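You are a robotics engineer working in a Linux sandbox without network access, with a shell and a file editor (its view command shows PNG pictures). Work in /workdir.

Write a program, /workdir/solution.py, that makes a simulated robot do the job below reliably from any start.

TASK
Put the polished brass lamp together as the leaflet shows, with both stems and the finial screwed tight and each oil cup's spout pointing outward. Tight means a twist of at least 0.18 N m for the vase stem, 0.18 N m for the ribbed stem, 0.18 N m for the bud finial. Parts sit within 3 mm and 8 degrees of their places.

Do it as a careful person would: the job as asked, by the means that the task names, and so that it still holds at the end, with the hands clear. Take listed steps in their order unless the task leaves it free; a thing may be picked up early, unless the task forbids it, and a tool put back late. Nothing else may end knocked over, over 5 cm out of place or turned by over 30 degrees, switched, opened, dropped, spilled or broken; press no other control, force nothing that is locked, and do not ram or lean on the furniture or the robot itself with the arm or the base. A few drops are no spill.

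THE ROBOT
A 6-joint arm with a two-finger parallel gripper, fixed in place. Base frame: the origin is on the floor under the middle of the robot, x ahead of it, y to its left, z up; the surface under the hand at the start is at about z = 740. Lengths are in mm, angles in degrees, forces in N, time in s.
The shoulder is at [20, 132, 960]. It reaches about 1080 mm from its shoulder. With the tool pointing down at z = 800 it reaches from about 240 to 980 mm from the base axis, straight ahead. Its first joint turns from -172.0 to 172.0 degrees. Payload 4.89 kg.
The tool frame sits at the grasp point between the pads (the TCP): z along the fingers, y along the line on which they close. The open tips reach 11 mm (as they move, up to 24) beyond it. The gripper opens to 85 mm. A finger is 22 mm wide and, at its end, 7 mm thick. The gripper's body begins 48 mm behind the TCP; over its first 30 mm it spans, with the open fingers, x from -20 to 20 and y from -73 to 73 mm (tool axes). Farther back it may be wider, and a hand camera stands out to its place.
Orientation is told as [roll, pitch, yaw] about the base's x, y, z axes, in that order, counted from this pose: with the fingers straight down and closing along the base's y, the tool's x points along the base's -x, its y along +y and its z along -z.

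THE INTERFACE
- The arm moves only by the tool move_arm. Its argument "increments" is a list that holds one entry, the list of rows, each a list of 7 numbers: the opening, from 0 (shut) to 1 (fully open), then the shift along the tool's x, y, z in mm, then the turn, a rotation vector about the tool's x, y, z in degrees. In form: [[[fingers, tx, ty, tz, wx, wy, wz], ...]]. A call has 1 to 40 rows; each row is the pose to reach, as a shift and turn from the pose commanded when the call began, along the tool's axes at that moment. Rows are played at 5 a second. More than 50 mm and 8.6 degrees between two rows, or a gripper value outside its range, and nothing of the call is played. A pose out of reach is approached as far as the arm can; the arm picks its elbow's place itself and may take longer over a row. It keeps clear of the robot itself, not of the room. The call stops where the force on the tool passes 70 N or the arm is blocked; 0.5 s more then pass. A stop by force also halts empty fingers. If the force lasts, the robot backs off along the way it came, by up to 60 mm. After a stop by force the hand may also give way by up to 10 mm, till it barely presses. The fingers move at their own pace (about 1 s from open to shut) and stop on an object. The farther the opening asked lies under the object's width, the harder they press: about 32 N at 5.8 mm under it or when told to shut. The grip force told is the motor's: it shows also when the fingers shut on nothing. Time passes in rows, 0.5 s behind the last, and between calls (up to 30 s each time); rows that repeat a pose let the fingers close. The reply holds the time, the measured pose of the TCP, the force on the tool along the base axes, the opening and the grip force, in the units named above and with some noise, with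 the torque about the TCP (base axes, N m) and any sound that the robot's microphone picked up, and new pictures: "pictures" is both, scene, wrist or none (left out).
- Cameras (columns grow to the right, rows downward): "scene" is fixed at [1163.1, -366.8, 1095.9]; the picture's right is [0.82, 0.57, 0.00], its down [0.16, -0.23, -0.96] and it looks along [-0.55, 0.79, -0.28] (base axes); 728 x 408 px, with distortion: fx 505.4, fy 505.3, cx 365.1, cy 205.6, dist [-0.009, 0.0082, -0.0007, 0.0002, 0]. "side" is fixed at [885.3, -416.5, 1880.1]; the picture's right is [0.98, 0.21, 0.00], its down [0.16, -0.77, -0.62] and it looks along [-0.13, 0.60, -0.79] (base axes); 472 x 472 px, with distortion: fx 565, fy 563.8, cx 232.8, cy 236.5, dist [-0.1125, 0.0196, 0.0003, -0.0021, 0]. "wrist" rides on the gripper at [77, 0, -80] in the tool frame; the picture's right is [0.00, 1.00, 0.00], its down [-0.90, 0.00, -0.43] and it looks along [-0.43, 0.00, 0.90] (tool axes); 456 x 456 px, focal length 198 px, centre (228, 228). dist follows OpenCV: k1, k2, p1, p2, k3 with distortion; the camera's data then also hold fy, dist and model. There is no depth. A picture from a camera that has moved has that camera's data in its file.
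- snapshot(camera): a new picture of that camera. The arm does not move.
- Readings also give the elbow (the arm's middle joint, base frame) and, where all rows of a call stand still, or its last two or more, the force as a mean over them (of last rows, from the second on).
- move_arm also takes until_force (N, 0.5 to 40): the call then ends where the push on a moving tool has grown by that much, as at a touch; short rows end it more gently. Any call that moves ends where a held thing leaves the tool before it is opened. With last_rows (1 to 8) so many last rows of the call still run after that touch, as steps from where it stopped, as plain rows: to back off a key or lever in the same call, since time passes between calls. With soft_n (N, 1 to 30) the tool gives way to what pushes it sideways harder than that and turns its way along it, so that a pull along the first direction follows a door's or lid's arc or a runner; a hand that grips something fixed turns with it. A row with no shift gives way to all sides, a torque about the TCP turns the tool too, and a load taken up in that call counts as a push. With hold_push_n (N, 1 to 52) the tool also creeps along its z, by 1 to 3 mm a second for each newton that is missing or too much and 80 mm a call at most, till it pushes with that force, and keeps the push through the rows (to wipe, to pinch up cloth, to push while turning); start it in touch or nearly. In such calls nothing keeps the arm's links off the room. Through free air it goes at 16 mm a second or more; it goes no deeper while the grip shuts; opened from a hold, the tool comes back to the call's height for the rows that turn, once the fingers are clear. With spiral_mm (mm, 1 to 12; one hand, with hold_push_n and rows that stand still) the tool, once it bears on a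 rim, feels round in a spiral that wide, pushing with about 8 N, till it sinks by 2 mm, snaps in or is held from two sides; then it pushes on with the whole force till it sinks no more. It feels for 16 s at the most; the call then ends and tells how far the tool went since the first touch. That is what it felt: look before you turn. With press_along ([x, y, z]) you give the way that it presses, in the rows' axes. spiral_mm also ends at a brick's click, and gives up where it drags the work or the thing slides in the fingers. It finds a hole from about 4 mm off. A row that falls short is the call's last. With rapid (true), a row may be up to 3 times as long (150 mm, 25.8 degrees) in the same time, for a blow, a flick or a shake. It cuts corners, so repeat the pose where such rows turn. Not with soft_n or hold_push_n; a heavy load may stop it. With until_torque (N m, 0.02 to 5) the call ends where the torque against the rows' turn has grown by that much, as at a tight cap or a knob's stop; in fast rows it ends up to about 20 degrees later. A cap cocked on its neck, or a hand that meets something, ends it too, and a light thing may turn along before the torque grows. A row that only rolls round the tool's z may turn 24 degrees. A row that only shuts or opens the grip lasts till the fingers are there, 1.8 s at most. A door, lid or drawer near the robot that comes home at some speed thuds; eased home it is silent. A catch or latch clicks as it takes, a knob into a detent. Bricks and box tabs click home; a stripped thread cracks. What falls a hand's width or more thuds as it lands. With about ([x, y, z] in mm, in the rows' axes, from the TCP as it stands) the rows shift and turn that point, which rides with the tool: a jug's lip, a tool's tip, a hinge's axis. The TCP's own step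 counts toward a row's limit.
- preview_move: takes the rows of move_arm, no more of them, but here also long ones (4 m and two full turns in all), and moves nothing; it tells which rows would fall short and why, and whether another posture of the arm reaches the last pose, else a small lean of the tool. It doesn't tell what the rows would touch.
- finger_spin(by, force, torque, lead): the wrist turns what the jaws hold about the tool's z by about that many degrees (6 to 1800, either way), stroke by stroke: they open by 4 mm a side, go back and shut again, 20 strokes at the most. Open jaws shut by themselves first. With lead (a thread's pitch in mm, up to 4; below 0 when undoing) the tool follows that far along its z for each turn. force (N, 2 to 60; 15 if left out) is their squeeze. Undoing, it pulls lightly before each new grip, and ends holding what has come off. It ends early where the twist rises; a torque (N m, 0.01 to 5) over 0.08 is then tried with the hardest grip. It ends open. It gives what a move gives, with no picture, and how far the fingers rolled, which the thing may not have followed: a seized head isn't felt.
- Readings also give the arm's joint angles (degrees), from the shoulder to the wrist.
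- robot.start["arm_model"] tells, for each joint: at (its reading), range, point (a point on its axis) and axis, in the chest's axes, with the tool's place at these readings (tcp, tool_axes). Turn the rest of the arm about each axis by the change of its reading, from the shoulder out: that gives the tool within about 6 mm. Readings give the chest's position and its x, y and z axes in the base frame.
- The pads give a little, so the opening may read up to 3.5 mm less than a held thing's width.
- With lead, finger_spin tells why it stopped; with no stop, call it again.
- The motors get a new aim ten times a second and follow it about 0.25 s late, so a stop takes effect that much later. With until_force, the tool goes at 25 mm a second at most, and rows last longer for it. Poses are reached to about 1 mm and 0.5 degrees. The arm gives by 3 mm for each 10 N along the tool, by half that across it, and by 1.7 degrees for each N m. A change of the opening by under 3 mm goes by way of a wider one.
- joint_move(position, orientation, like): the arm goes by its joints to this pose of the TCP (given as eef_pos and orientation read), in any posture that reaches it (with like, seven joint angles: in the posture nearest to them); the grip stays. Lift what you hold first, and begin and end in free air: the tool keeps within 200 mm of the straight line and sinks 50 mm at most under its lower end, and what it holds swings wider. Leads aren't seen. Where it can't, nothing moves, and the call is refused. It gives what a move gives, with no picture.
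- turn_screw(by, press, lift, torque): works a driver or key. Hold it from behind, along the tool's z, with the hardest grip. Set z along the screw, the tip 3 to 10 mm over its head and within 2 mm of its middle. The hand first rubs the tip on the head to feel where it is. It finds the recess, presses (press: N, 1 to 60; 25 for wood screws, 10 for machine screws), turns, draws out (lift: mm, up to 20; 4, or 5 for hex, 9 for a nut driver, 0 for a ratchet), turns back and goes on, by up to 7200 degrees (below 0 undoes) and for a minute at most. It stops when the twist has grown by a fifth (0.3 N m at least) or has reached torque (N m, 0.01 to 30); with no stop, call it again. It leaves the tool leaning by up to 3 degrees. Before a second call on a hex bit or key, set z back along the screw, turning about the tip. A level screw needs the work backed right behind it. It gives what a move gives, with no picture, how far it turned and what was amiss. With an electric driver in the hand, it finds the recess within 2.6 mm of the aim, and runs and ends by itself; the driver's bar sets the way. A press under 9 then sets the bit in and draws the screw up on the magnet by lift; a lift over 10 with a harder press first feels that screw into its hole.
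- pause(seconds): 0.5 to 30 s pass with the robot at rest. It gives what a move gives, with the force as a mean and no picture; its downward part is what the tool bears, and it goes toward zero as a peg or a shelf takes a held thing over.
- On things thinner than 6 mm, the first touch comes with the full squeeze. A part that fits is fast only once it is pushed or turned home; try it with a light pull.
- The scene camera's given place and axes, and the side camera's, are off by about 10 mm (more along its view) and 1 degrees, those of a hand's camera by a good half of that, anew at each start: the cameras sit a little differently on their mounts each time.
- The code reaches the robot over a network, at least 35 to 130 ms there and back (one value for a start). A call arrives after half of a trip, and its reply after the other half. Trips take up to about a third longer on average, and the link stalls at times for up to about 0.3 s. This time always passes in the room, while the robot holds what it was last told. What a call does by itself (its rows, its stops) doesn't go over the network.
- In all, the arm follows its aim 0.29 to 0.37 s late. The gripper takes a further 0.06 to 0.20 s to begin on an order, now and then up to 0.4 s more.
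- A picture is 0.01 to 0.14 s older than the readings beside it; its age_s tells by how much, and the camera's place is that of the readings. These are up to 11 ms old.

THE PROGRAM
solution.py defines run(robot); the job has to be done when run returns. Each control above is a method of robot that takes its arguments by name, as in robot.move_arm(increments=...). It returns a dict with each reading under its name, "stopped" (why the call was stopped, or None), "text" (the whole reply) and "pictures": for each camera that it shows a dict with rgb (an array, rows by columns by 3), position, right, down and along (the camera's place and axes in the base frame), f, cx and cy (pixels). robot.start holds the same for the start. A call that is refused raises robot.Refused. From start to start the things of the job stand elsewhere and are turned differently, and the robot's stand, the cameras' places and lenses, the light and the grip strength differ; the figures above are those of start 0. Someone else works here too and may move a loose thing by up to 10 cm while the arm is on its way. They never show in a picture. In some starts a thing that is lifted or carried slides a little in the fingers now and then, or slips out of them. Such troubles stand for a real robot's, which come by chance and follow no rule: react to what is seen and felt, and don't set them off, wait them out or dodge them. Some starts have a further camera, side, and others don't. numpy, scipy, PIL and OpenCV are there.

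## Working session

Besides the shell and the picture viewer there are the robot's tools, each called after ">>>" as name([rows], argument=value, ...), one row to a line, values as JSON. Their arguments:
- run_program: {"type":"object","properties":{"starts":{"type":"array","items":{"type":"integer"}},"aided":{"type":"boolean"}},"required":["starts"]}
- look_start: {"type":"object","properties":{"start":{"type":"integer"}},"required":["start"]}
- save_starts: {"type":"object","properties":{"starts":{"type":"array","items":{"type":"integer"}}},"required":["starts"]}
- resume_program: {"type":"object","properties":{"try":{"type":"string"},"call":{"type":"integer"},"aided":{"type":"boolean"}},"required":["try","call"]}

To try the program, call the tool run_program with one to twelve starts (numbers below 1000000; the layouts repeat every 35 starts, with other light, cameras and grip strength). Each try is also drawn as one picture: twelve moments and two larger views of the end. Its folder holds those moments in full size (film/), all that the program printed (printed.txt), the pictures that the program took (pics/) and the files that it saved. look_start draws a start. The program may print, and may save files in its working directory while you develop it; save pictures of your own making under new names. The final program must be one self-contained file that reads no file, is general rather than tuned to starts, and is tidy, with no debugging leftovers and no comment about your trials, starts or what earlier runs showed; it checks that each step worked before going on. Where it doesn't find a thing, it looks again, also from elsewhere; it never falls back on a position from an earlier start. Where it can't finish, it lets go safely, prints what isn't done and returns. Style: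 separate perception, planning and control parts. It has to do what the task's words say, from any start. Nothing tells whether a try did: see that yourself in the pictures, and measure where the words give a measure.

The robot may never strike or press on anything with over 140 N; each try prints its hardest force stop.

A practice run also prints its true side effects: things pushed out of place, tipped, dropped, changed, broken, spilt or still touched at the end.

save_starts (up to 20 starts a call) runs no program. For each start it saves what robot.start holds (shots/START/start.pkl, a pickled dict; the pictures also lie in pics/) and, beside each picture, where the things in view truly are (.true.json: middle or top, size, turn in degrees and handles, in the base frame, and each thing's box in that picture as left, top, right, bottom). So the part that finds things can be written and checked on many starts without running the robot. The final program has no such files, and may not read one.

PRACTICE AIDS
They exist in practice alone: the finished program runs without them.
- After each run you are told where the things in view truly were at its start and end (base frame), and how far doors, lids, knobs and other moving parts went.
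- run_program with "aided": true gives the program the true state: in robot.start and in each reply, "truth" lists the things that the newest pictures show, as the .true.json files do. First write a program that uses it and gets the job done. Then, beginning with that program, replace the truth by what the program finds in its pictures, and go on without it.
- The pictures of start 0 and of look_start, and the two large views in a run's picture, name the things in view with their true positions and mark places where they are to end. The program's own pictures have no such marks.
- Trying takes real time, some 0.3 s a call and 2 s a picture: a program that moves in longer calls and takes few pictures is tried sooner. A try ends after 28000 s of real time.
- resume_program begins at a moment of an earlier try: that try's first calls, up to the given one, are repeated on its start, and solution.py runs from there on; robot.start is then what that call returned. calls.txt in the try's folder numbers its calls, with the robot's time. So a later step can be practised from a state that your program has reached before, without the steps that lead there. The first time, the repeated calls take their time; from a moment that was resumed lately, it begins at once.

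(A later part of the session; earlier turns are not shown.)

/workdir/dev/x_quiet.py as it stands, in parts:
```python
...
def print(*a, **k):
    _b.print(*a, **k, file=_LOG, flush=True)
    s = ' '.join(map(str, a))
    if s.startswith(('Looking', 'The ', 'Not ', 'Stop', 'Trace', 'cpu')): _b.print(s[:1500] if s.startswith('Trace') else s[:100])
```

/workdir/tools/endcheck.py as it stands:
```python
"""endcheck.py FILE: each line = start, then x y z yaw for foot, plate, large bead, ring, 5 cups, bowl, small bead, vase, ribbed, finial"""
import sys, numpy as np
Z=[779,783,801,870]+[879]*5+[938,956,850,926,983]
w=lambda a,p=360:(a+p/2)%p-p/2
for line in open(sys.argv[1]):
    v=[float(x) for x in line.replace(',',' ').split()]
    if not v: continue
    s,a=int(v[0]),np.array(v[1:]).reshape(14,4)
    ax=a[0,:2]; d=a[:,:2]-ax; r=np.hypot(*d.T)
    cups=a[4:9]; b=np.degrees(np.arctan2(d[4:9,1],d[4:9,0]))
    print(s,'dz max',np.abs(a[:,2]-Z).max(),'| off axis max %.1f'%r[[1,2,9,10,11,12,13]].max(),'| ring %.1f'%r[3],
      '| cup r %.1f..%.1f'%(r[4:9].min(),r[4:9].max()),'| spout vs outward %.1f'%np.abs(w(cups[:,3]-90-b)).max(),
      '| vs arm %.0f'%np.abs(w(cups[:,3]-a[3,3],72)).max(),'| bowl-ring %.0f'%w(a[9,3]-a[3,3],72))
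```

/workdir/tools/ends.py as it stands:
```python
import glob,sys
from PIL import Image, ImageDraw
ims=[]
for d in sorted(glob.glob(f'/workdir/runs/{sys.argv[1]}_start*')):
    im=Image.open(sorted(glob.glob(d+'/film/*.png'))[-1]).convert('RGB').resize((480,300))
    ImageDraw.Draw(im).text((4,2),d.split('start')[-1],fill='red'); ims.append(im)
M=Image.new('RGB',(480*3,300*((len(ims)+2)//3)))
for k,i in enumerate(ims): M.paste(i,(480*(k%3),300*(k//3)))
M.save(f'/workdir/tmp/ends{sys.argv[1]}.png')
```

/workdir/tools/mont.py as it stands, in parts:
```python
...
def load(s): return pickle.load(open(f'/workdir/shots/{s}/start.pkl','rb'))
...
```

>>> run_program(starts=[170,171,172,173,174,175,176,177,178,179,180,181])

```text
start 170: the program ran to its end; ended at 1228 s after 382 calls; force stops 0; side effects: none; picture: runs/040_start170/film.png
truly, at the start (base frame, mm): lamp foot middle [717.0, 574.0, 779.0], turned 27.0 degrees; drip plate middle [307.0, 485.0, 751.0], turned -118.0 degrees; large bead middle [337.0, 692.0, 747.0], turned -131.0 degrees; five-armed ring middle [529.0, 663.0, 751.0], turned -47.0 degrees; oil cup middle [591.0, 335.0, 754.0], turned 134.0 degrees; oil cup middle [486.0, 524.0, 754.0], turned 78.0 degrees; oil cup middle [821.0, 276.0, 754.0], turned -95.0 degrees; oil cup middle [889.0, 143.0, 754.0], turned -102.0 degrees; oil cup middle [660.0, 207.0, 754.0], turned -128.0 degrees; lipped bowl middle [801.0, 433.0, 752.0], turned -51.0 degrees; small bead middle [945.0, 404.0, 746.0], turned -15.0 degrees; vase stem middle [400.0, 612.0, 781.0], turned -130.0 degrees; ribbed stem middle [428.0, 760.0, 785.0], turned 165.0 degrees; bud finial middle [863.0, 543.0, 761.0], turned -127.0 degrees
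truly, at the end (base frame, mm): lamp foot middle [687.0, 548.0, 779.0], turned 23.0 degrees; drip plate middle [687.0, 549.0, 783.0], turned -141.0 degrees; large bead middle [687.0, 548.0, 801.0], turned -163.0 degrees; five-armed ring middle [681.0, 546.0, 870.0], turned -69.0 degrees; oil cup middle [726.0, 608.0, 879.0], turned 147.0 degrees; oil cup middle [755.0, 530.0, 879.0], turned 75.0 degrees; oil cup middle [643.0, 603.0, 879.0], turned -141.0 degrees; oil cup middle [621.0, 523.0, 879.0], turned -69.0 degrees; oil cup middle [690.0, 478.0, 879.0], turned 3.0 degrees; lipped bowl middle [686.0, 548.0, 938.0], turned -69.0 degrees; small bead middle [687.0, 548.0, 956.0], turned -19.0 degrees; vase stem middle [687.0, 548.0, 850.0], turned 179.0 degrees; ribbed stem middle [687.0, 548.0, 926.0], turned 111.0 degrees; bud finial middle [687.0, 548.0, 983.0], turned -162.0 degrees
The vase stem is screwed down to 0.50 N m.
The ribbed stem is screwed down to 0.50 N m.
The bud finial is screwed down to 0.50 N m.
The lamp is together.

start 171: the program ran to its end; ended at 1152 s after 368 calls; force stops 0; side effects: none; picture: runs/040_start171/film.png
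truly, at the start (base frame, mm): lamp foot middle [731.0, 88.0, 779.0], turned -43.0 degrees; drip plate middle [512.0, 141.0, 751.0], turned -19.0 degrees; large bead middle [454.0, 450.0, 747.0], turned 160.0 degrees; five-armed ring middle [750.0, 302.0, 751.0], turned -100.0 degrees; oil cup middle [677.0, -288.0, 754.0], turned -172.0 degrees; oil cup middle [624.0, -117.0, 754.0], turned 129.0 degrees; oil cup middle [849.0, -398.0, 754.0], turned -12.0 degrees; oil cup middle [721.0, -478.0, 754.0], turned -179.0 degrees; oil cup middle [508.0, -79.0, 754.0], turned -173.0 degrees; lipped bowl middle [772.0, -140.0, 752.0], turned 125.0 degrees; small bead middle [576.0, 6.0, 746.0], turned 5.0 degrees; vase stem middle [656.0, 451.0, 781.0], turned 141.0 degrees; ribbed stem middle [874.0, 342.0, 785.0], turned -163.0 degrees; bud finial middle [543.0, -265.0, 761.0], turned -177.0 degrees
truly, at the end (base frame, mm): lamp foot middle [731.0, 88.0, 779.0], turned -43.0 degrees; drip plate middle [731.0, 88.0, 783.0], turned -19.0 degrees; large bead middle [732.0, 88.0, 801.0], turned 120.0 degrees; five-armed ring middle [726.0, 88.0, 870.0], turned -93.0 degrees; oil cup middle [661.0, 91.0, 879.0], turned -92.0 degrees; oil cup middle [786.0, 44.0, 879.0], turned 51.0 degrees; oil cup middle [707.0, 22.0, 879.0], turned -21.0 degrees; oil cup middle [713.0, 155.0, 879.0], turned -164.0 degrees; oil cup middle [790.0, 126.0, 879.0], turned 125.0 degrees; lipped bowl middle [732.0, 87.0, 938.0], turned 128.0 degrees; small bead middle [732.0, 87.0, 956.0], turned 15.0 degrees; vase stem middle [731.0, 88.0, 850.0], turned 84.0 degrees; ribbed stem middle [731.0, 88.0, 926.0], turned 150.0 degrees; bud finial middle [731.0, 88.0, 983.0], turned -174.0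 degrees
The vase stem is screwed down to 0.50 N m.
The ribbed stem is screwed down to 0.50 N m.
The bud finial is screwed down to 0.50 N m.
The lamp is together.

start 172: the program ran to its end; ended at 1246 s after 386 calls; force stops 0; side effects: none; picture: runs/040_start172/film.png
truly, at the start (base frame, mm): lamp foot middle [585.0, 379.0, 779.0], turned -155.0 degrees; drip plate middle [382.0, 440.0, 751.0], turned -47.0 degrees; large bead middle [172.0, 530.0, 747.0], turned 128.0 degrees; five-armed ring middle [508.0, 583.0, 751.0], turned -145.0 degrees; oil cup middle [500.0, 257.0, 754.0], turned 90.0 degrees; oil cup middle [758.0, -48.0, 754.0], turned 98.0 degrees; oil cup middle [699.0, 153.0, 754.0], turned 170.0 degrees; oil cup middle [877.0, 111.0, 754.0], turned -146.0 degrees; oil cup middle [720.0, 439.0, 754.0], turned -138.0 degrees; lipped bowl middle [786.0, 304.0, 752.0], turned -55.0 degrees; small bead middle [814.0, 64.0, 746.0], turned 18.0 degrees; vase stem middle [283.0, 316.0, 781.0], turned -56.0 degrees; ribbed stem middle [524.0, 782.0, 785.0], turned 33.0 degrees; bud finial middle [1046.0, 224.0, 761.0], turned 63.0 degrees
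truly, at the end (base frame, mm): lamp foot middle [585.0, 379.0, 779.0], turned -156.0 degrees; drip plate middle [586.0, 379.0, 783.0], turned -68.0 degrees; large bead middle [586.0, 379.0, 801.0], turned 90.0 degrees; five-armed ring middle [581.0, 383.0, 870.0], turned -134.0 degrees; oil cup middle [524.0, 346.0, 879.0], turned -62.0 degrees; oil cup middle [655.0, 369.0, 879.0], turned 82.0 degrees; oil cup middle [617.0, 442.0, 879.0], turned 154.0 degrees; oil cup middle [535.0, 428.0, 879.0], turned -135.0 degrees; oil cup middle [598.0, 309.0, 879.0], turned 10.0 degrees; lipped bowl middle [585.0, 378.0, 938.0], turned -55.0 degrees; small bead middle [585.0, 379.0, 956.0], turned 49.0 degrees; vase stem middle [585.0, 379.0, 850.0], turned -93.0 degrees; ribbed stem middle [585.0, 379.0, 926.0], turned -19.0 degrees; bud finial middle [585.0, 379.0, 983.0], turned 53.0 degrees
The vase stem is screwed down to 0.50 N m.
The ribbed stem is screwed down to 0.50 N m.
The bud finial is screwed down to 0.50 N m.
The lamp is together.

start 173: the program ran to its end; ended at 1368 s after 482 calls; force stops 0; side effects: none; picture: runs/040_start173/film.png
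truly, at the start (base frame, mm): lamp foot middle [594.0, 587.0, 779.0], turned -25.0 degrees; drip plate middle [259.0, 356.0, 751.0], turned 55.0 degrees; large bead middle [155.0, 611.0, 747.0], turned -130.0 degrees; five-armed ring middle [418.0, 762.0, 751.0], turned 125.0 degrees; oil cup middle [805.0, 258.0, 754.0], turned 21.0 degrees; oil cup middle [480.0, 496.0, 754.0], turned 121.0 degrees; oil cup middle [623.0, 188.0, 754.0], turned 148.0 degrees; oil cup middle [745.0, 137.0, 754.0], turned -34.0 degrees; oil cup middle [527.0, 398.0, 754.0], turned 135.0 degrees; lipped bowl middle [720.0, 464.0, 752.0], turned 12.0 degrees; small bead middle [909.0, 424.0, 746.0], turned -162.0 degrees; vase stem middle [251.0, 683.0, 781.0], turned 165.0 degrees; ribbed stem middle [267.0, 781.0, 785.0], turned -66.0 degrees; bud finial middle [732.0, 335.0, 761.0], turned 140.0 degrees
truly, at the end (base frame, mm): lamp foot middle [594.0, 587.0, 779.0], turned -25.0 degrees; drip plate middle [595.0, 587.0, 783.0], turned 55.0 degrees; large bead middle [594.0, 586.0, 801.0], turned -160.0 degrees; five-armed ring middle [600.0, 588.0, 870.0], turned 98.0 degrees; oil cup middle [663.0, 597.0, 879.0], turned 99.0 degrees; oil cup middle [543.0, 537.0, 879.0], turned -45.0 degrees; oil cup middle [606.0, 656.0, 879.0], turned 170.0 degrees; oil cup middle [624.0, 523.0, 879.0], turned 27.0 degrees; oil cup middle [531.0, 619.0, 879.0], turned -118.0 degrees; lipped bowl middle [594.0, 587.0, 938.0], turned -41.0 degrees; small bead middle [594.0, 587.0, 956.0], turned -142.0 degrees; vase stem middle [594.0, 587.0, 850.0], turned 115.0 degrees; ribbed stem middle [594.0, 587.0, 926.0], turned -116.0 degrees; bud finial middle [594.0, 587.0, 983.0], turned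 126.0 degrees
The vase stem is screwed down to 0.50 N m.
The ribbed stem is screwed down to 0.50 N m.
Looking again: the lipped bowl was not seen in its place
The bud finial is screwed down to 0.41 N m.
The lamp is together.

start 174: the program ran to its end; ended at 1158 s after 392 calls; force stops 0; side effects: none; picture: runs/040_start174/film.png
truly, at the start (base frame, mm): lamp foot middle [544.0, 568.0, 779.0], turned -148.0 degrees; drip plate middle [252.0, 497.0, 751.0], turned -28.0 degrees; large bead middle [141.0, 617.0, 747.0], turned 143.0 degrees; five-armed ring middle [377.0, 708.0, 751.0], turned 131.0 degrees; oil cup middle [766.0, 410.0, 754.0], turned 173.0 degrees; oil cup middle [515.0, 310.0, 754.0], turned 148.0 degrees; oil cup middle [737.0, 259.0, 754.0], turned 28.0 degrees; oil cup middle [886.0, 322.0, 754.0], turned -154.0 degrees; oil cup middle [762.0, 172.0, 754.0], turned -132.0 degrees; lipped bowl middle [399.0, 402.0, 752.0], turned -92.0 degrees; small bead middle [685.0, 485.0, 746.0], turned -114.0 degrees; vase stem middle [172.0, 803.0, 781.0], turned -26.0 degrees; ribbed stem middle [288.0, 837.0, 785.0], turned -67.0 degrees; bud finial middle [568.0, 60.0, 761.0], turned 21.0 degrees
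truly, at the end (base frame, mm): lamp foot middle [544.0, 568.0, 779.0], turned -148.0 degrees; drip plate middle [545.0, 569.0, 783.0], turned -49.0 degrees; large bead middle [545.0, 568.0, 801.0], turned 112.0 degrees; five-armed ring middle [551.0, 568.0, 870.0], turned 86.0 degrees; oil cup middle [571.0, 634.0, 879.0], turned 159.0 degrees; oil cup middle [562.0, 500.0, 879.0], turned 14.0 degrees; oil cup middle [615.0, 564.0, 879.0], turned 85.0 degrees; oil cup middle [490.0, 614.0, 879.0], turned -131.0 degrees; oil cup middle [485.0, 531.0, 879.0], turned -58.0 degrees; lipped bowl middle [544.0, 568.0, 938.0], turned -54.0 degrees; small bead middle [544.0, 569.0, 956.0], turned -104.0 degrees; vase stem middle [544.0, 568.0, 850.0], turned -80.0 degrees; ribbed stem middle [544.0, 568.0, 926.0], turned -134.0 degrees; bud finial middle [544.0, 568.0, 983.0], turned 36.0 degrees
The vase stem is screwed down to 0.50 N m.
The ribbed stem is screwed down to 0.50 N m.
Looking again: the part has slipped in the fingers, or out of them
The bud finial is screwed down to 0.50 N m.
The lamp is together.

start 175: the program ran to its end; ended at 1276 s after 431 calls; force stops 0; side effects: none; picture: runs/040_start175/film.png
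truly, at the start (base frame, mm): lamp foot middle [693.0, 515.0, 779.0], turned -37.0 degrees; drip plate middle [486.0, 378.0, 751.0], turned -39.0 degrees; large bead middle [357.0, 483.0, 747.0], turned 135.0 degrees; five-armed ring middle [593.0, 689.0, 751.0], turned 130.0 degrees; oil cup middle [730.0, 311.0, 754.0], turned -155.0 degrees; oil cup middle [1020.0, 155.0, 754.0], turned -33.0 degrees; oil cup middle [894.0, 91.0, 754.0], turned -30.0 degrees; oil cup middle [622.0, 188.0, 754.0], turned -152.0 degrees; oil cup middle [618.0, 312.0, 754.0], turned 20.0 degrees; lipped bowl middle [893.0, 506.0, 752.0], turned -49.0 degrees; small bead middle [775.0, 230.0, 746.0], turned 118.0 degrees; vase stem middle [516.0, 791.0, 781.0], turned 56.0 degrees; ribbed stem middle [442.0, 733.0, 785.0], turned 121.0 degrees; bud finial middle [677.0, 252.0, 761.0], turned -149.0 degrees
truly, at the end (base frame, mm): lamp foot middle [693.0, 514.0, 779.0], turned -38.0 degrees; drip plate middle [694.0, 514.0, 783.0], turned -42.0 degrees; large bead middle [694.0, 514.0, 801.0], turned 123.0 degrees; five-armed ring middle [699.0, 513.0, 870.0], turned 81.0 degrees; oil cup middle [726.0, 577.0, 879.0], turned 153.0 degrees; oil cup middle [705.0, 444.0, 879.0], turned 9.0 degrees; oil cup middle [631.0, 481.0, 879.0], turned -63.0 degrees; oil cup middle [644.0, 564.0, 879.0], turned -134.0 degrees; oil cup middle [763.0, 504.0, 879.0], turned 81.0 degrees; lipped bowl middle [694.0, 515.0, 938.0], turned -59.0 degrees; small bead middle [693.0, 514.0, 956.0], turned 137.0 degrees; vase stem middle [693.0, 514.0, 850.0], turned 17.0 degrees; ribbed stem middle [693.0, 514.0, 926.0], turned 79.0 degrees; bud finial middle [693.0, 514.0, 983.0], turned -155.0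 degrees
The vase stem is screwed down to 0.47 N m.
The ribbed stem is screwed down to 0.47 N m.
Looking again: the oil cup is not under the hand
The bud finial is screwed down to 0.41 N m.
The lamp is together.

start 176: the program ran to its end; ended at 1221 s after 384 calls; force stops 0; side effects: none; picture: runs/040_start176/film.png
truly, at the start (base frame, mm): lamp foot middle [573.0, 558.0, 779.0], turned -37.0 degrees; drip plate middle [253.0, 512.0, 751.0], turned 173.0 degrees; large bead middle [148.0, 772.0, 747.0], turned -103.0 degrees; five-armed ring middle [457.0, 759.0, 751.0], turned 47.0 degrees; oil cup middle [700.0, 615.0, 754.0], turned 37.0 degrees; oil cup middle [716.0, 387.0, 754.0], turned -78.0 degrees; oil cup middle [728.0, 505.0, 754.0], turned -64.0 degrees; oil cup middle [745.0, 224.0, 754.0], turned -4.0 degrees; oil cup middle [441.0, 379.0, 754.0], turned -166.0 degrees; lipped bowl middle [488.0, 281.0, 752.0], turned 30.0 degrees; small bead middle [881.0, 384.0, 746.0], turned 17.0 degrees; vase stem middle [514.0, 442.0, 781.0], turned -90.0 degrees; ribbed stem middle [376.0, 888.0, 785.0], turned 158.0 degrees; bud finial middle [873.0, 316.0, 761.0], turned 34.0 degrees
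truly, at the end (base frame, mm): lamp foot middle [573.0, 558.0, 779.0], turned -37.0 degrees; drip plate middle [573.0, 558.0, 783.0], turned 148.0 degrees; large bead middle [573.0, 558.0, 801.0], turned -144.0 degrees; five-armed ring middle [574.0, 552.0, 870.0], turned 21.0 degrees; oil cup middle [642.0, 561.0, 879.0], turned 93.0 degrees; oil cup middle [513.0, 596.0, 879.0], turned -122.0 degrees; oil cup middle [517.0, 513.0, 879.0], turned -51.0 degrees; oil cup middle [597.0, 492.0, 879.0], turned 21.0 degrees; oil cup middle [590.0, 625.0, 879.0], turned 165.0 degrees; lipped bowl middle [573.0, 557.0, 938.0], turned 25.0 degrees; small bead middle [573.0, 557.0, 956.0], turned 36.0 degrees; vase stem middle [573.0, 558.0, 850.0], turned -104.0 degrees; ribbed stem middle [573.0, 558.0, 926.0], turned 107.0 degrees; bud finial middle [573.0, 558.0, 983.0], turned 21.0 degrees
The vase stem is screwed down to 0.50 N m.
The ribbed stem is screwed down to 0.50 N m.
The bud finial is screwed down to 0.50 N m.
The lamp is together.

start 177: the program ran to its end; ended at 1454 s after 473 calls; force stops 0; side effects: none; picture: runs/040_start177/film.png
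truly, at the start (base frame, mm): lamp foot middle [752.0, 535.0, 779.0], turned -107.0 degrees; drip plate middle [425.0, 460.0, 751.0], turned 95.0 degrees; large bead middle [319.0, 709.0, 747.0], turned -94.0 degrees; five-armed ring middle [549.0, 629.0, 751.0], turned 46.0 degrees; oil cup middle [886.0, 210.0, 754.0], turned -100.0 degrees; oil cup middle [1014.0, 276.0, 754.0], turned 160.0 degrees; oil cup middle [791.0, 257.0, 754.0], turned -91.0 degrees; oil cup middle [663.0, 338.0, 754.0], turned 13.0 degrees; oil cup middle [967.0, 351.0, 754.0], turned 66.0 degrees; lipped bowl middle [844.0, 391.0, 752.0], turned -54.0 degrees; small bead middle [676.0, 419.0, 746.0], turned -136.0 degrees; vase stem middle [534.0, 803.0, 781.0], turned 148.0 degrees; ribbed stem middle [412.0, 829.0, 785.0], turned -7.0 degrees; bud finial middle [776.0, 115.0, 761.0], turned -168.0 degrees
truly, at the end (base frame, mm): lamp foot middle [719.0, 508.0, 779.0], turned -105.0 degrees; drip plate middle [718.0, 509.0, 783.0], turned 85.0 degrees; large bead middle [719.0, 509.0, 801.0], turned -124.0 degrees; five-armed ring middle [721.0, 503.0, 870.0], turned 9.0 degrees; oil cup middle [670.0, 559.0, 879.0], turned -135.0 degrees; oil cup middle [752.0, 572.0, 879.0], turned 152.0 degrees; oil cup middle [657.0, 477.0, 879.0], turned -63.0 degrees; oil cup middle [789.0, 498.0, 879.0], turned 81.0 degrees; oil cup middle [731.0, 440.0, 879.0], turned 8.0 degrees; lipped bowl middle [719.0, 509.0, 938.0], turned -59.0 degrees; small bead middle [718.0, 508.0, 956.0], turned -134.0 degrees; vase stem middle [719.0, 508.0, 850.0], turned 103.0 degrees; ribbed stem middle [719.0, 508.0, 926.0], turned -60.0 degrees; bud finial middle [719.0, 508.0, 983.0], turned -170.0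 degrees
The vase stem is screwed down to 0.50 N m.
The ribbed stem is screwed down to 0.50 N m.
Looking again: the part has slipped in the fingers, or out of them
The bud finial is screwed down to 0.44 N m.
The lamp is together.

start 178: the program ran to its end; ended at 1195 s after 387 calls; force stops 0; side effects: none; picture: runs/040_start178/film.png
truly, at the start (base frame, mm): lamp foot middle [642.0, 512.0, 779.0], turned -143.0 degrees; drip plate middle [418.0, 540.0, 751.0], turned -46.0 degrees; large bead middle [333.0, 641.0, 747.0], turned 55.0 degrees; five-armed ring middle [549.0, 686.0, 751.0], turned -60.0 degrees; oil cup middle [460.0, 377.0, 754.0], turned -35.0 degrees; oil cup middle [591.0, 150.0, 754.0], turned 71.0 degrees; oil cup middle [809.0, 226.0, 754.0], turned -28.0 degrees; oil cup middle [610.0, 315.0, 754.0], turned 115.0 degrees; oil cup middle [724.0, 30.0, 754.0], turned 2.0 degrees; lipped bowl middle [901.0, 364.0, 752.0], turned 150.0 degrees; small bead middle [763.0, 168.0, 746.0], turned -169.0 degrees; vase stem middle [235.0, 663.0, 781.0], turned -13.0 degrees; ribbed stem middle [371.0, 802.0, 785.0], turned -130.0 degrees; bud finial middle [930.0, 141.0, 761.0], turned -29.0 degrees
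truly, at the end (base frame, mm): lamp foot middle [642.0, 513.0, 779.0], turned -143.0 degrees; drip plate middle [643.0, 513.0, 783.0], turned -56.0 degrees; large bead middle [643.0, 513.0, 801.0], turned 41.0 degrees; five-armed ring middle [636.0, 510.0, 870.0], turned -62.0 degrees; oil cup middle [579.0, 480.0, 879.0], turned -62.0 degrees; oil cup middle [591.0, 562.0, 879.0], turned -134.0 degrees; oil cup middle [712.0, 503.0, 879.0], turned 82.0 degrees; oil cup middle [673.0, 576.0, 879.0], turned 153.0 degrees; oil cup middle [654.0, 443.0, 879.0], turned 9.0 degrees; lipped bowl middle [642.0, 512.0, 938.0], turned 158.0 degrees; small bead middle [643.0, 512.0, 956.0], turned -140.0 degrees; vase stem middle [642.0, 513.0, 850.0], turned -69.0 degrees; ribbed stem middle [642.0, 513.0, 926.0], turned 168.0 degrees; bud finial middle [642.0, 513.0, 983.0], turned -95.0 degrees
The vase stem is screwed down to 0.50 N m.
The ribbed stem is screwed down to 0.50 N m.
Looking again: the part has slipped in the fingers, or out of them
The bud finial is screwed down to 0.50 N m.
The lamp is together.

start 179: the program ran to its end; ended at 1326 s after 423 calls; force stops 0; side effects: none; picture: runs/040_start179/film.png
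truly, at the start (base frame, mm): lamp foot middle [655.0, 385.0, 779.0], turned -154.0 degrees; drip plate middle [406.0, 509.0, 751.0], turned -42.0 degrees; large bead middle [488.0, 678.0, 747.0], turned 27.0 degrees; five-armed ring middle [355.0, 796.0, 751.0], turned 125.0 degrees; oil cup middle [774.0, 307.0, 754.0], turned 129.0 degrees; oil cup middle [962.0, 140.0, 754.0], turned 16.0 degrees; oil cup middle [699.0, 96.0, 754.0], turned -105.0 degrees; oil cup middle [751.0, 486.0, 754.0], turned 76.0 degrees; oil cup middle [898.0, 259.0, 754.0], turned 132.0 degrees; lipped bowl middle [519.0, 290.0, 752.0], turned 71.0 degrees; small bead middle [787.0, 178.0, 746.0], turned -36.0 degrees; vase stem middle [244.0, 523.0, 781.0], turned -126.0 degrees; ribbed stem middle [633.0, 886.0, 785.0], turned -145.0 degrees; bud finial middle [850.0, 432.0, 761.0], turned 142.0 degrees
truly, at the end (base frame, mm): lamp foot middle [655.0, 385.0, 779.0], turned -154.0 degrees; drip plate middle [655.0, 385.0, 783.0], turned -61.0 degrees; large bead middle [655.0, 385.0, 801.0], turned -7.0 degrees; five-armed ring middle [660.0, 383.0, 870.0], turned 77.0 degrees; oil cup middle [589.0, 357.0, 879.0], turned -66.0 degrees; oil cup middle [723.0, 369.0, 879.0], turned 77.0 degrees; oil cup middle [608.0, 438.0, 879.0], turned -139.0 degrees; oil cup middle [660.0, 315.0, 879.0], turned 5.0 degrees; oil cup middle [689.0, 445.0, 879.0], turned 149.0 degrees; lipped bowl middle [655.0, 385.0, 938.0], turned 81.0 degrees; small bead middle [655.0, 385.0, 956.0], turned -17.0 degrees; vase stem middle [655.0, 385.0, 850.0], turned -179.0 degrees; ribbed stem middle [655.0, 385.0, 926.0], turned 178.0 degrees; bud finial middle [655.0, 385.0, 983.0], turned 108.0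 degrees
The vase stem is screwed down to 0.50 N m.
Looking again: the ribbed stem did not come to its seat
The ribbed stem is screwed down to 0.50 N m.
The bud finial is screwed down to 0.50 N m.
The lamp is together.

start 180: the program ran to its end; ended at 1389 s after 442 calls; force stops 0; side effects: none; picture: runs/040_start180/film.png
truly, at the start (base frame, mm): lamp foot middle [719.0, 538.0, 779.0], turned -38.0 degrees; drip plate middle [294.0, 473.0, 751.0], turned -28.0 degrees; large bead middle [313.0, 776.0, 747.0], turned 55.0 degrees; five-armed ring middle [476.0, 633.0, 751.0], turned 141.0 degrees; oil cup middle [974.0, 375.0, 754.0], turned -72.0 degrees; oil cup middle [483.0, 432.0, 754.0], turned -170.0 degrees; oil cup middle [669.0, 262.0, 754.0], turned 111.0 degrees; oil cup middle [567.0, 502.0, 754.0], turned -94.0 degrees; oil cup middle [628.0, 396.0, 754.0], turned -153.0 degrees; lipped bowl middle [808.0, 388.0, 752.0], turned -118.0 degrees; small bead middle [699.0, 108.0, 746.0], turned 27.0 degrees; vase stem middle [544.0, 920.0, 781.0], turned -89.0 degrees; ribbed stem middle [436.0, 768.0, 785.0], turned 39.0 degrees; bud finial middle [735.0, 184.0, 761.0], turned 15.0 degrees
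truly, at the end (base frame, mm): lamp foot middle [704.0, 526.0, 779.0], turned -37.0 degrees; drip plate middle [703.0, 527.0, 783.0], turned -48.0 degrees; large bead middle [704.0, 526.0, 801.0], turned 28.0 degrees; five-armed ring middle [706.0, 531.0, 870.0], turned 156.0 degrees; oil cup middle [643.0, 491.0, 879.0], turned -60.0 degrees; oil cup middle [733.0, 589.0, 879.0], turned 155.0 degrees; oil cup middle [652.0, 573.0, 879.0], turned -133.0 degrees; oil cup middle [774.0, 518.0, 879.0], turned 84.0 degrees; oil cup middle [718.0, 456.0, 879.0], turned 12.0 degrees; lipped bowl middle [704.0, 526.0, 938.0], turned -129.0 degrees; small bead middle [703.0, 526.0, 956.0], turned 59.0 degrees; vase stem middle [704.0, 526.0, 850.0], turned -137.0 degrees; ribbed stem middle [704.0, 526.0, 926.0], turned -8.0 degrees; bud finial middle [704.0, 526.0, 983.0], turned 15.0 degrees
The vase stem is screwed down to 0.50 N m.
The ribbed stem is screwed down to 0.50 N m.
The bud finial is screwed down to 0.50 N m.
The lamp is together.

start 181: the program ran to its end; ended at 1304 s after 405 calls; force stops 0; side effects: none; picture: runs/040_start181/film.png
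truly, at the start (base frame, mm): lamp foot middle [561.0, 554.0, 779.0], turned -42.0 degrees; drip plate middle [277.0, 546.0, 751.0], turned 52.0 degrees; large bead middle [188.0, 822.0, 747.0], turned -49.0 degrees; five-armed ring middle [466.0, 800.0, 751.0], turned -20.0 degrees; oil cup middle [694.0, 497.0, 754.0], turned 123.0 degrees; oil cup middle [756.0, 426.0, 754.0], turned -147.0 degrees; oil cup middle [755.0, 307.0, 754.0], turned 4.0 degrees; oil cup middle [424.0, 593.0, 754.0], turned -35.0 degrees; oil cup middle [895.0, 479.0, 754.0], turned -17.0 degrees; lipped bowl middle [778.0, 578.0, 752.0], turned -162.0 degrees; small bead middle [615.0, 343.0, 746.0], turned -97.0 degrees; vase stem middle [279.0, 836.0, 781.0], turned 116.0 degrees; ribbed stem middle [155.0, 674.0, 785.0], turned -57.0 degrees; bud finial middle [842.0, 398.0, 761.0], turned 108.0 degrees
truly, at the end (base frame, mm): lamp foot middle [561.0, 552.0, 779.0], turned -45.0 degrees; drip plate middle [562.0, 553.0, 783.0], turned 29.0 degrees; large bead middle [562.0, 552.0, 801.0], turned -81.0 degrees; five-armed ring middle [557.0, 549.0, 870.0], turned -54.0 degrees; oil cup middle [505.0, 511.0, 879.0], turned -55.0 degrees; oil cup middle [505.0, 594.0, 879.0], turned -126.0 degrees; oil cup middle [633.0, 552.0, 879.0], turned 89.0 degrees; oil cup middle [584.0, 619.0, 879.0], turned 162.0 degrees; oil cup middle [584.0, 485.0, 879.0], turned 18.0 degrees; lipped bowl middle [562.0, 553.0, 938.0], turned -123.0 degrees; small bead middle [561.0, 553.0, 956.0], turned -79.0 degrees; vase stem middle [561.0, 552.0, 850.0], turned 60.0 degrees; ribbed stem middle [561.0, 552.0, 926.0], turned -111.0 degrees; bud finial middle [561.0, 552.0, 983.0], turned 100.0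 degrees
The vase stem is screwed down to 0.50 N m.
The ribbed stem is screwed down to 0.48 N m.
The bud finial is screwed down to 0.36 N m.
The lamp is together.
```

```bash
cd /workdir && cp solution.py tmp/solution_040.py && cp -r src tmp/src_run040 && cat > tmp/e040.txt <<'E'
170 687 548 779 23 687 549 783 -141 687 548 801 -163 681 546 870 -69 726 608 879 147 755 530 879 75 643 603 879 -141 621 523 879 -69 690 478 879 3 686 548 938 -69 687 548 956 -19 687 548 850 179 687 548 926 111 687 548 983 -162
171 731 88 779 -43 731 88 783 -19 732 88 801 120 726 88 870 -93 661 91 879 -92 786 44 879 51 707 22 879 -21 713 155 879 -164 790 126 879 125 732 87 938 128 732 87 956 15 731 88 850 84 731 88 926 150 731 88 983 -174
172 585 379 779 -156 586 379 783 -68 586 379 801 90 581 383 870 -134 524 346 879 -62 655 369 879 82 617 442 879 154 535 428 879 -135 598 309 879 10 585 378 938 -55 585 379 956 49 585 379 850 -93 585 379 926 -19 585 379 983 53
173 594 587 779 -25 595 587 783 55 594 586 801 -160 600 588 870 98 663 597 879 99 543 537 879 -45 606 656 879 170 624 523 879 27 531 619 879 -118 594 587 938 -41 594 587 956 -142 594 587 850 115 594 587 926 -116 594 587 983 126
174 544 568 779 -148 545 569 783 -49 545 568 801 112 551 568 870 86 571 634 879 159 562 500 879 14 615 564 879 85 490 614 879 -131 485 531 879 -58 544 568 938 -54 544 569 956 -104 544 568 850 -80 544 568 926 -134 544 568 983 36
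175 693 514 779 -38 694 514 783 -42 694 514 801 123 699 513 870 81 726 577 879 153 705 444 879 9 631 481 879 -63 644 564 879 -134 763 504 879 81 694 515 938 -59 693 514 956 137 693 514 850 17 693 514 926 79 693 514 983 -155
176 573 558 779 -37 573 558 783 148 573 558 801 -144 574 552 870 21 642 561 879 93 513 596 879 -122 517 513 879 -51 597 492 879 21 590 625 879 165 573 557 938 25 573 557 956 36 573 558 850 -104 573 558 926 107 573 558 983 21
177 719 508 779 -105 718 509 783 85 719 509 801 -124 721 503 870 9 670 559 879 -135 752 572 879 152 657 477 879 -63 789 498 879 81 731 440 879 8 719 509 938 -59 718 508 956 -134 719 508 850 103 719 508 926 -60 719 508 983 -170
178 642 513 779 -143 643 513 783 -56 643 513 801 41 636 510 870 -62 579 480 879 -62 591 562 879 -134 712 503 879 82 673 576 879 153 654 443 879 9 642 512 938 158 643 512 956 -140 642 513 850 -69 642 513 926 168 642 513 983 -95
179 655 385 779 -154 655 385 783 -61 655 385 801 -7 660 383 870 77 589 357 879 -66 723 369 879 77 608 438 879 -139 660 315 879 5 689 445 879 149 655 385 938 81 655 385 956 -17 655 385 850 -179 655 385 926 178 655 385 983 108
180 704 526 779 -37 703 527 783 -48 704 526 801 28 706 531 870 156 643 491 879 -60 733 589 879 155 652 573 879 -133 774 518 879 84 718 456 879 12 704 526 938 -129 703 526 956 59 704 526 850 -137 704 526 926 -8 704 526 983 15
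181 561 552 779 -45 562 553 783 29 562 552 801 -81 557 549 870 -54 505 511 879 -55 505 594 879 -126 633 552 879 89 584 619 879 162 584 485 879 18 562 553 938 -123 561 553 956 -79 561 552 850 60 561 552 926 -111 561 552 983 100
E
python tools/endcheck.py tmp/e040.txt; python tools/ends.py 040; cut -c1-220 tmp/m_c.txt | grep -v "{} \[\]"; wc -l tmp/m_c.txt
```

```text
170 dz max 0.0 | off axis max 1.0 | ring 6.3 | cup r 70.1..71.6 | spout vs outward 0.5 | vs arm 0 | bowl-ring 0
171 dz max 0.0 | off axis max 1.4 | ring 5.0 | cup r 69.4..70.4 | spout vs outward 2.2 | vs arm 2 | bowl-ring 5
172 dz max 0.0 | off axis max 1.0 | ring 5.7 | cup r 69.4..71.2 | spout vs outward 0.9 | vs arm 1 | bowl-ring 7
173 dz max 0.0 | off axis max 1.0 | ring 6.1 | cup r 69.7..71.4 | spout vs outward 1.9 | vs arm 1 | bowl-ring 5
174 dz max 0.0 | off axis max 1.4 | ring 7.0 | cup r 69.6..71.3 | spout vs outward 1.8 | vs arm 1 | bowl-ring 4
175 dz max 0.0 | off axis max 1.4 | ring 6.1 | cup r 70.0..71.1 | spout vs outward 1.6 | vs arm 1 | bowl-ring 4
176 dz max 0.0 | off axis max 1.0 | ring 6.1 | cup r 69.1..71.8 | spout vs outward 1.0 | vs arm 1 | bowl-ring 4
177 dz max 0.0 | off axis max 1.4 | ring 5.4 | cup r 69.1..72.0 | spout vs outward 2.0 | vs arm 1 | bowl-ring 4
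178 dz max 0.0 | off axis max 1.4 | ring 6.7 | cup r 70.2..71.1 | spout vs outward 0.8 | vs arm 1 | bowl-ring 4
179 dz max 0.0 | off axis max 0.0 | ring 5.4 | cup r 69.0..71.7 | spout vs outward 1.5 | vs arm 1 | bowl-ring 4
180 dz max 0.0 | off axis max 1.4 | ring 5.4 | cup r 69.4..71.4 | spout vs outward 0.9 | vs arm 1 | bowl-ring 3
181 dz max 0.0 | off axis max 1.4 | ring 5.0 | cup r 69.4..72.0 | spout vs outward 1.2 | vs arm 1 | bowl-ring 3
71 tmp/m_c.txt
```

View /workdir/tmp/ends040.png

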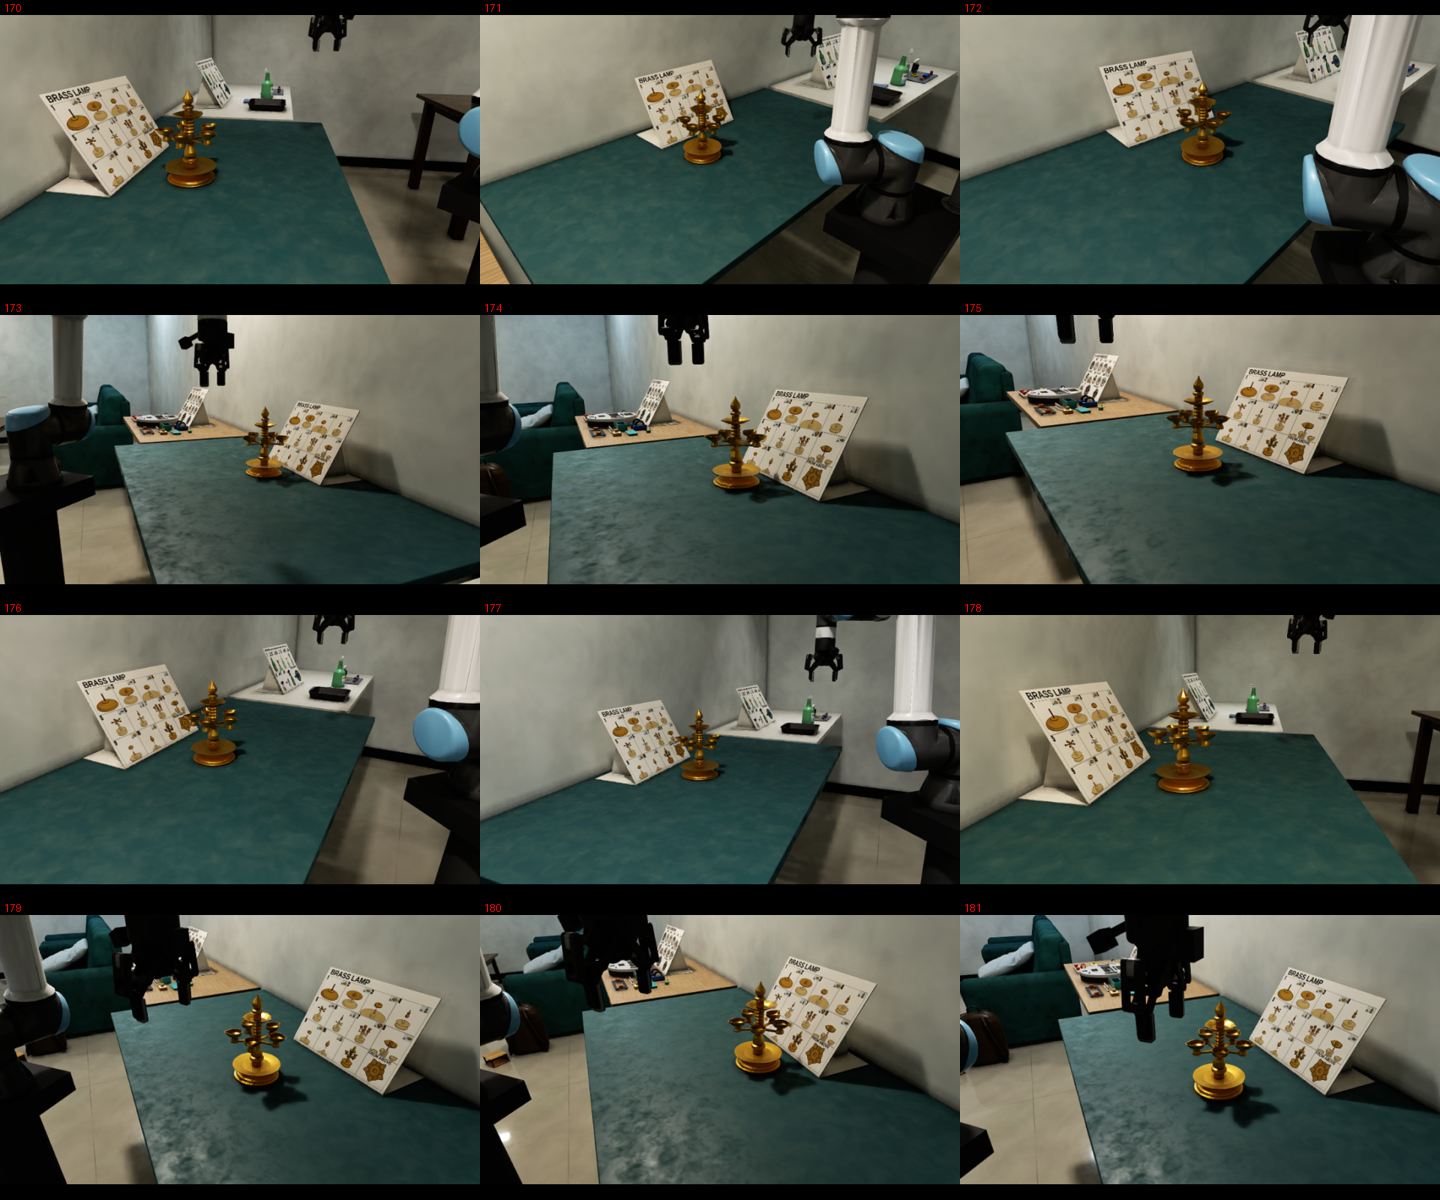

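```bash
cd /workdir && python - <<'E'
import glob,json,numpy as np
fs=sorted(glob.glob('runs/040_start173/pics/*_wrist.json'))
for f in fs[-75:]:
    j=json.load(open(f)); print(f.split('/')[-1][:3],j['position'],np.round(np.degrees(np.arccos(-j['along'][2]))),end=' | ')
E
```

```text
059 [433.3, 544.9, 904.5] 25.0 | 062 [319.9, 570.9, 913.8] 25.0 | 066 [505.9, 548.4, 883.8] 26.0 | 081 [918.2, 423.5, 869.0] 25.0 | 086 [949.8, 422.9, 892.7] 6.0 | 101 [262.4, 360.1, 997.5] 25.0 | 105 [197.1, 306.3, 878.8] 25.0 | 125 [586.8, 587.3, 1017.7] 26.0 | 127 [159.5, 601.4, 879.1] 26.0 | 131 [126.3, 538.5, 872.8] 25.0 | 148 [585.7, 587.1, 1019.2] 26.0 | 150 [242.6, 684.8, 897.6] 26.0 | 153 [212.1, 615.7, 938.6] 25.0 | 179 [588.6, 586.9, 1079.3] 25.0 | 181 [416.6, 762.5, 949.0] 25.0 | 184 [370.5, 688.8, 880.7] 26.0 | 208 [588.2, 588.4, 1078.9] 26.0 | 210 [563.4, 559.7, 1067.5] 25.0 | 212 [257.4, 783.6, 914.0] 25.0 | 215 [228.7, 713.0, 949.6] 25.0 | 238 [599.9, 597.6, 1139.9] 25.0 | 240 [596.4, 596.0, 1125.0] 26.0 | 242 [403.8, 536.0, 907.1] 26.0 | 245 [382.3, 450.3, 883.4] 25.0 | 267 [540.3, 547.5, 1034.0] 26.0 | 269 [752.3, 150.8, 910.0] 25.0 | 272 [701.6, 75.4, 885.1] 25.0 | 289 [624.3, 525.1, 1037.4] 25.0 | 291 [809.5, 260.2, 908.7] 26.0 | 295 [827.9, 189.1, 881.5] 25.0 | 317 [661.3, 593.2, 1036.4] 25.0 | 319 [625.7, 179.2, 906.7] 25.0 | 322 [659.4, 249.5, 887.3] 26.0 | 336 [606.3, 660.0, 1036.1] 26.0 | 338 [532.7, 403.9, 912.1] 25.0 | 341 [574.8, 447.1, 880.3] 26.0 | 357 [544.3, 622.9, 1037.2] 26.0 | 359 [730.5, 461.5, 912.5] 25.0 | 362 [645.9, 438.7, 884.2] 25.0 | 381 [494.4, 584.9, 1054.3] 47.0 | 393 [493.4, 585.6, 1054.8] 47.0 | 395 [596.3, 465.7, 1080.5] 47.0 | 397 [548.4, 530.7, 1072.0] 26.0 | 399 [493.5, 455.2, 1187.1] 25.0 | 401 [314.9, 572.9, 1192.0] 26.0 | 403 [97.8, 623.6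, 1190.7] 25.0 | 405 [-117.0, 603.4, 1192.0] 26.0 | 408 [622.5, 276.6, 1191.3] 25.0 | 411 [681.8, 65.5, 1192.2] 26.0 | 413 [672.2, -148.1, 1188.9] 25.0 | 415 [578.4, -350.0, 1189.5] 25.0 | 417 [550.9, 620.8, 954.6] 25.0 | 419 [596.9, 681.6, 973.2] 26.0 | 421 [599.0, 398.9, 1008.2] 29.0 | 423 [362.4, 647.8, 1074.7] 26.0 | 425 [492.5, 421.1, 1007.3] 47.0 | 427 [488.2, 801.3, 978.0] 26.0 | 429 [771.8, 573.0, 1038.9] 25.0 | 431 [599.4, 585.0, 1139.4] 26.0 | 433 [600.9, 584.4, 1142.4] 26.0 | 449 [493.2, 582.8, 1051.3] 48.0 | 463 [492.2, 584.9, 1054.2] 47.0 | 465 [595.6, 466.4, 1081.0] 47.0 | 467 [797.5, 377.9, 868.6] 25.0 | 471 [725.0, 345.8, 871.6] 25.0 | 488 [597.9, 582.8, 1141.1] 26.0 | 490 [730.8, 332.6, 888.2] 25.0 | 493 [660.5, 306.2, 901.4] 26.0 | 518 [594.6, 585.8, 1169.6] 25.0 | 520 [630.8, 583.3, 1066.6] 26.0 | 522 [551.0, 542.1, 1037.5] 25.0 | 524 [615.1, 525.7, 1034.5] 25.0 | 526 [663.0, 606.1, 1036.8] 26.0 | 528 [605.9, 646.9, 1037.0] 25.0 | 530 [538.5, 615.2, 1035.9] 25.0 | 
```

```bash
cd /workdir && python - <<'E'
from PIL import Image, ImageDraw
import numpy as np
ns=[381,393,395,397,431,433,449,463,465]
M=Image.new('RGB',(456*3,456*3))
for k,n in enumerate(ns):
    im=Image.open(f'runs/040_start173/pics/{n}_wrist.png').convert('RGB')
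    im=Image.fromarray((255*(np.array(im)/255)**.75).astype(np.uint8)); ImageDraw.Draw(im).text((4,4),str(n),fill='red'); M.paste(im,(456*(k%3),456*(k//3)))
M.save('tmp/w173.png')
E
```

```text
(no output)
```

View /workdir/tmp/w173.png

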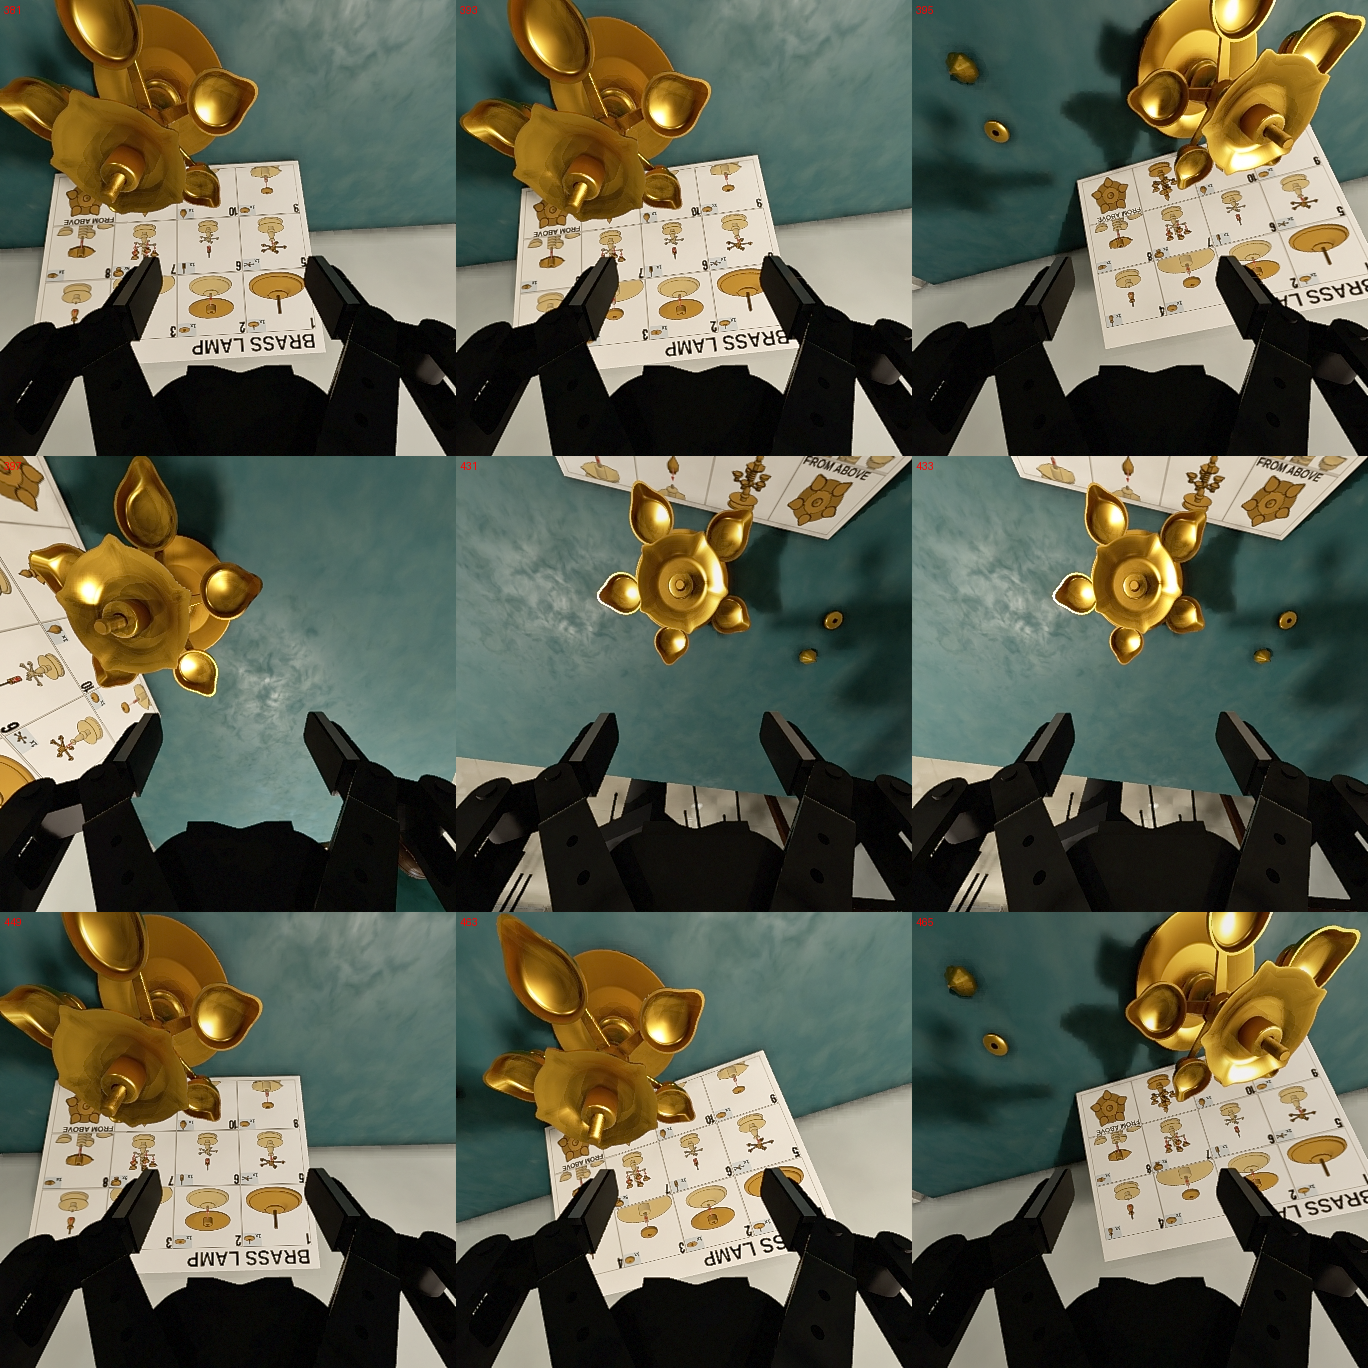

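```bash
cd /workdir && ls tmp/e0*.txt tmp/*end*.txt 2>/dev/null; python - <<'E'
import glob,json,numpy as np
for d in sorted(glob.glob('runs/03[5-9]_*')+glob.glob('runs/040_*')):
    fs=sorted(glob.glob(d+'/pics/*_wrist.json'),key=lambda f:int(f.split('/')[-1].split('_')[0]))
    J=[(int(f.split('/')[-1].split('_')[0]),json.load(open(f))) for f in fs]
    if len(J)<30: continue
    site=np.mean([j['position'] for n,j in J[-5:]],0); site[2]=943
    out=[]
    for n,j in J[len(J)//2:]:
        v=np.array(j['position'])-site; r=np.linalg.norm(v); sl=np.degrees(np.arccos(v[2]/r))
        if 130<r<260 and 28<sl<66 and j['position'][2]>1020 and np.hypot(*v[:2])>80: out.append((n,round(r),round(sl)))
    print(d[5:],out)
E
```

```text
tmp/e035.txt
tmp/e037.txt
tmp/e040.txt
tmp/end027.txt
tmp/end028.txt
035_start135 [(384, 155, 42)]
035_start136 [(390, 138, 44)]
035_start137 [(354, 156, 40)]
035_start138 [(336, 142, 40)]
035_start139 [(334, 190, 40)]
035_start140 [(391, 153, 41)]
035_start141 [(389, 155, 41)]
035_start142 [(384, 186, 39)]
035_start143 [(448, 156, 42), (465, 155, 42)]
035_start144 [(389, 155, 40)]
035_start145 [(422, 157, 38)]
035_start146 [(392, 157, 41)]
036_start117 [(381, 154, 41), (450, 160, 32)]
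036_start133 [(320, 134, 37), (361, 200, 40), (371, 200, 39)]
036_start136 [(414, 143, 45), (458, 158, 33)]
036_start142 [(395, 188, 39)]
037_start147 [(381, 193, 40)]
037_start148 [(395, 188, 40)]
037_start149 [(465, 159, 43)]
037_start150 [(383, 155, 41)]
037_start151 [(321, 156, 41)]
037_start152 [(359, 157, 41)]
037_start153 [(364, 151, 41)]
037_start154 [(318, 148, 42)]
037_start155 [(338, 146, 41)]
037_start156 [(358, 154, 41), (360, 152, 41)]
037_start157 [(373, 156, 41)]
037_start158 [(245, 131, 40), (327, 190, 40)]
038_start154 [(196, 165, 29), (337, 147, 43), (374, 159, 32)]
038_start156 [(335, 151, 40), (377, 158, 31)]
039_start159 [(354, 193, 41)]
039_start160 [(367, 153, 44)]
039_start161 [(368, 153, 41)]
039_start162 [(349, 152, 46)]
039_start163 [(344, 194, 39)]
039_start164 [(398, 157, 41)]
039_start165 [(396, 148, 43)]
039_start166 [(359, 153, 40)]
039_start167 [(416, 201, 38)]
039_start168 [(343, 154, 41)]
039_start169 [(362, 148, 41)]
039_start170 []
040_start170 [(370, 193, 38)]
040_start171 [(350, 154, 40)]
040_start172 [(372, 157, 42)]
040_start173 [(381, 150, 42), (393, 151, 42), (395, 183, 41), (429, 202, 62), (449, 148, 43), (463, 151, 43), (465, 183, 41)]
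040_start174 [(367, 164, 39)]
040_start175 [(420, 171, 42)]
040_start176 [(371, 146, 44)]
040_start177 [(467, 159, 41)]
040_start178 [(328, 133, 41)]
040_start179 [(405, 151, 42), (415, 150, 43)]
040_start180 [(423, 152, 44), (434, 151, 44)]
040_start181 [(389, 144, 43)]
```

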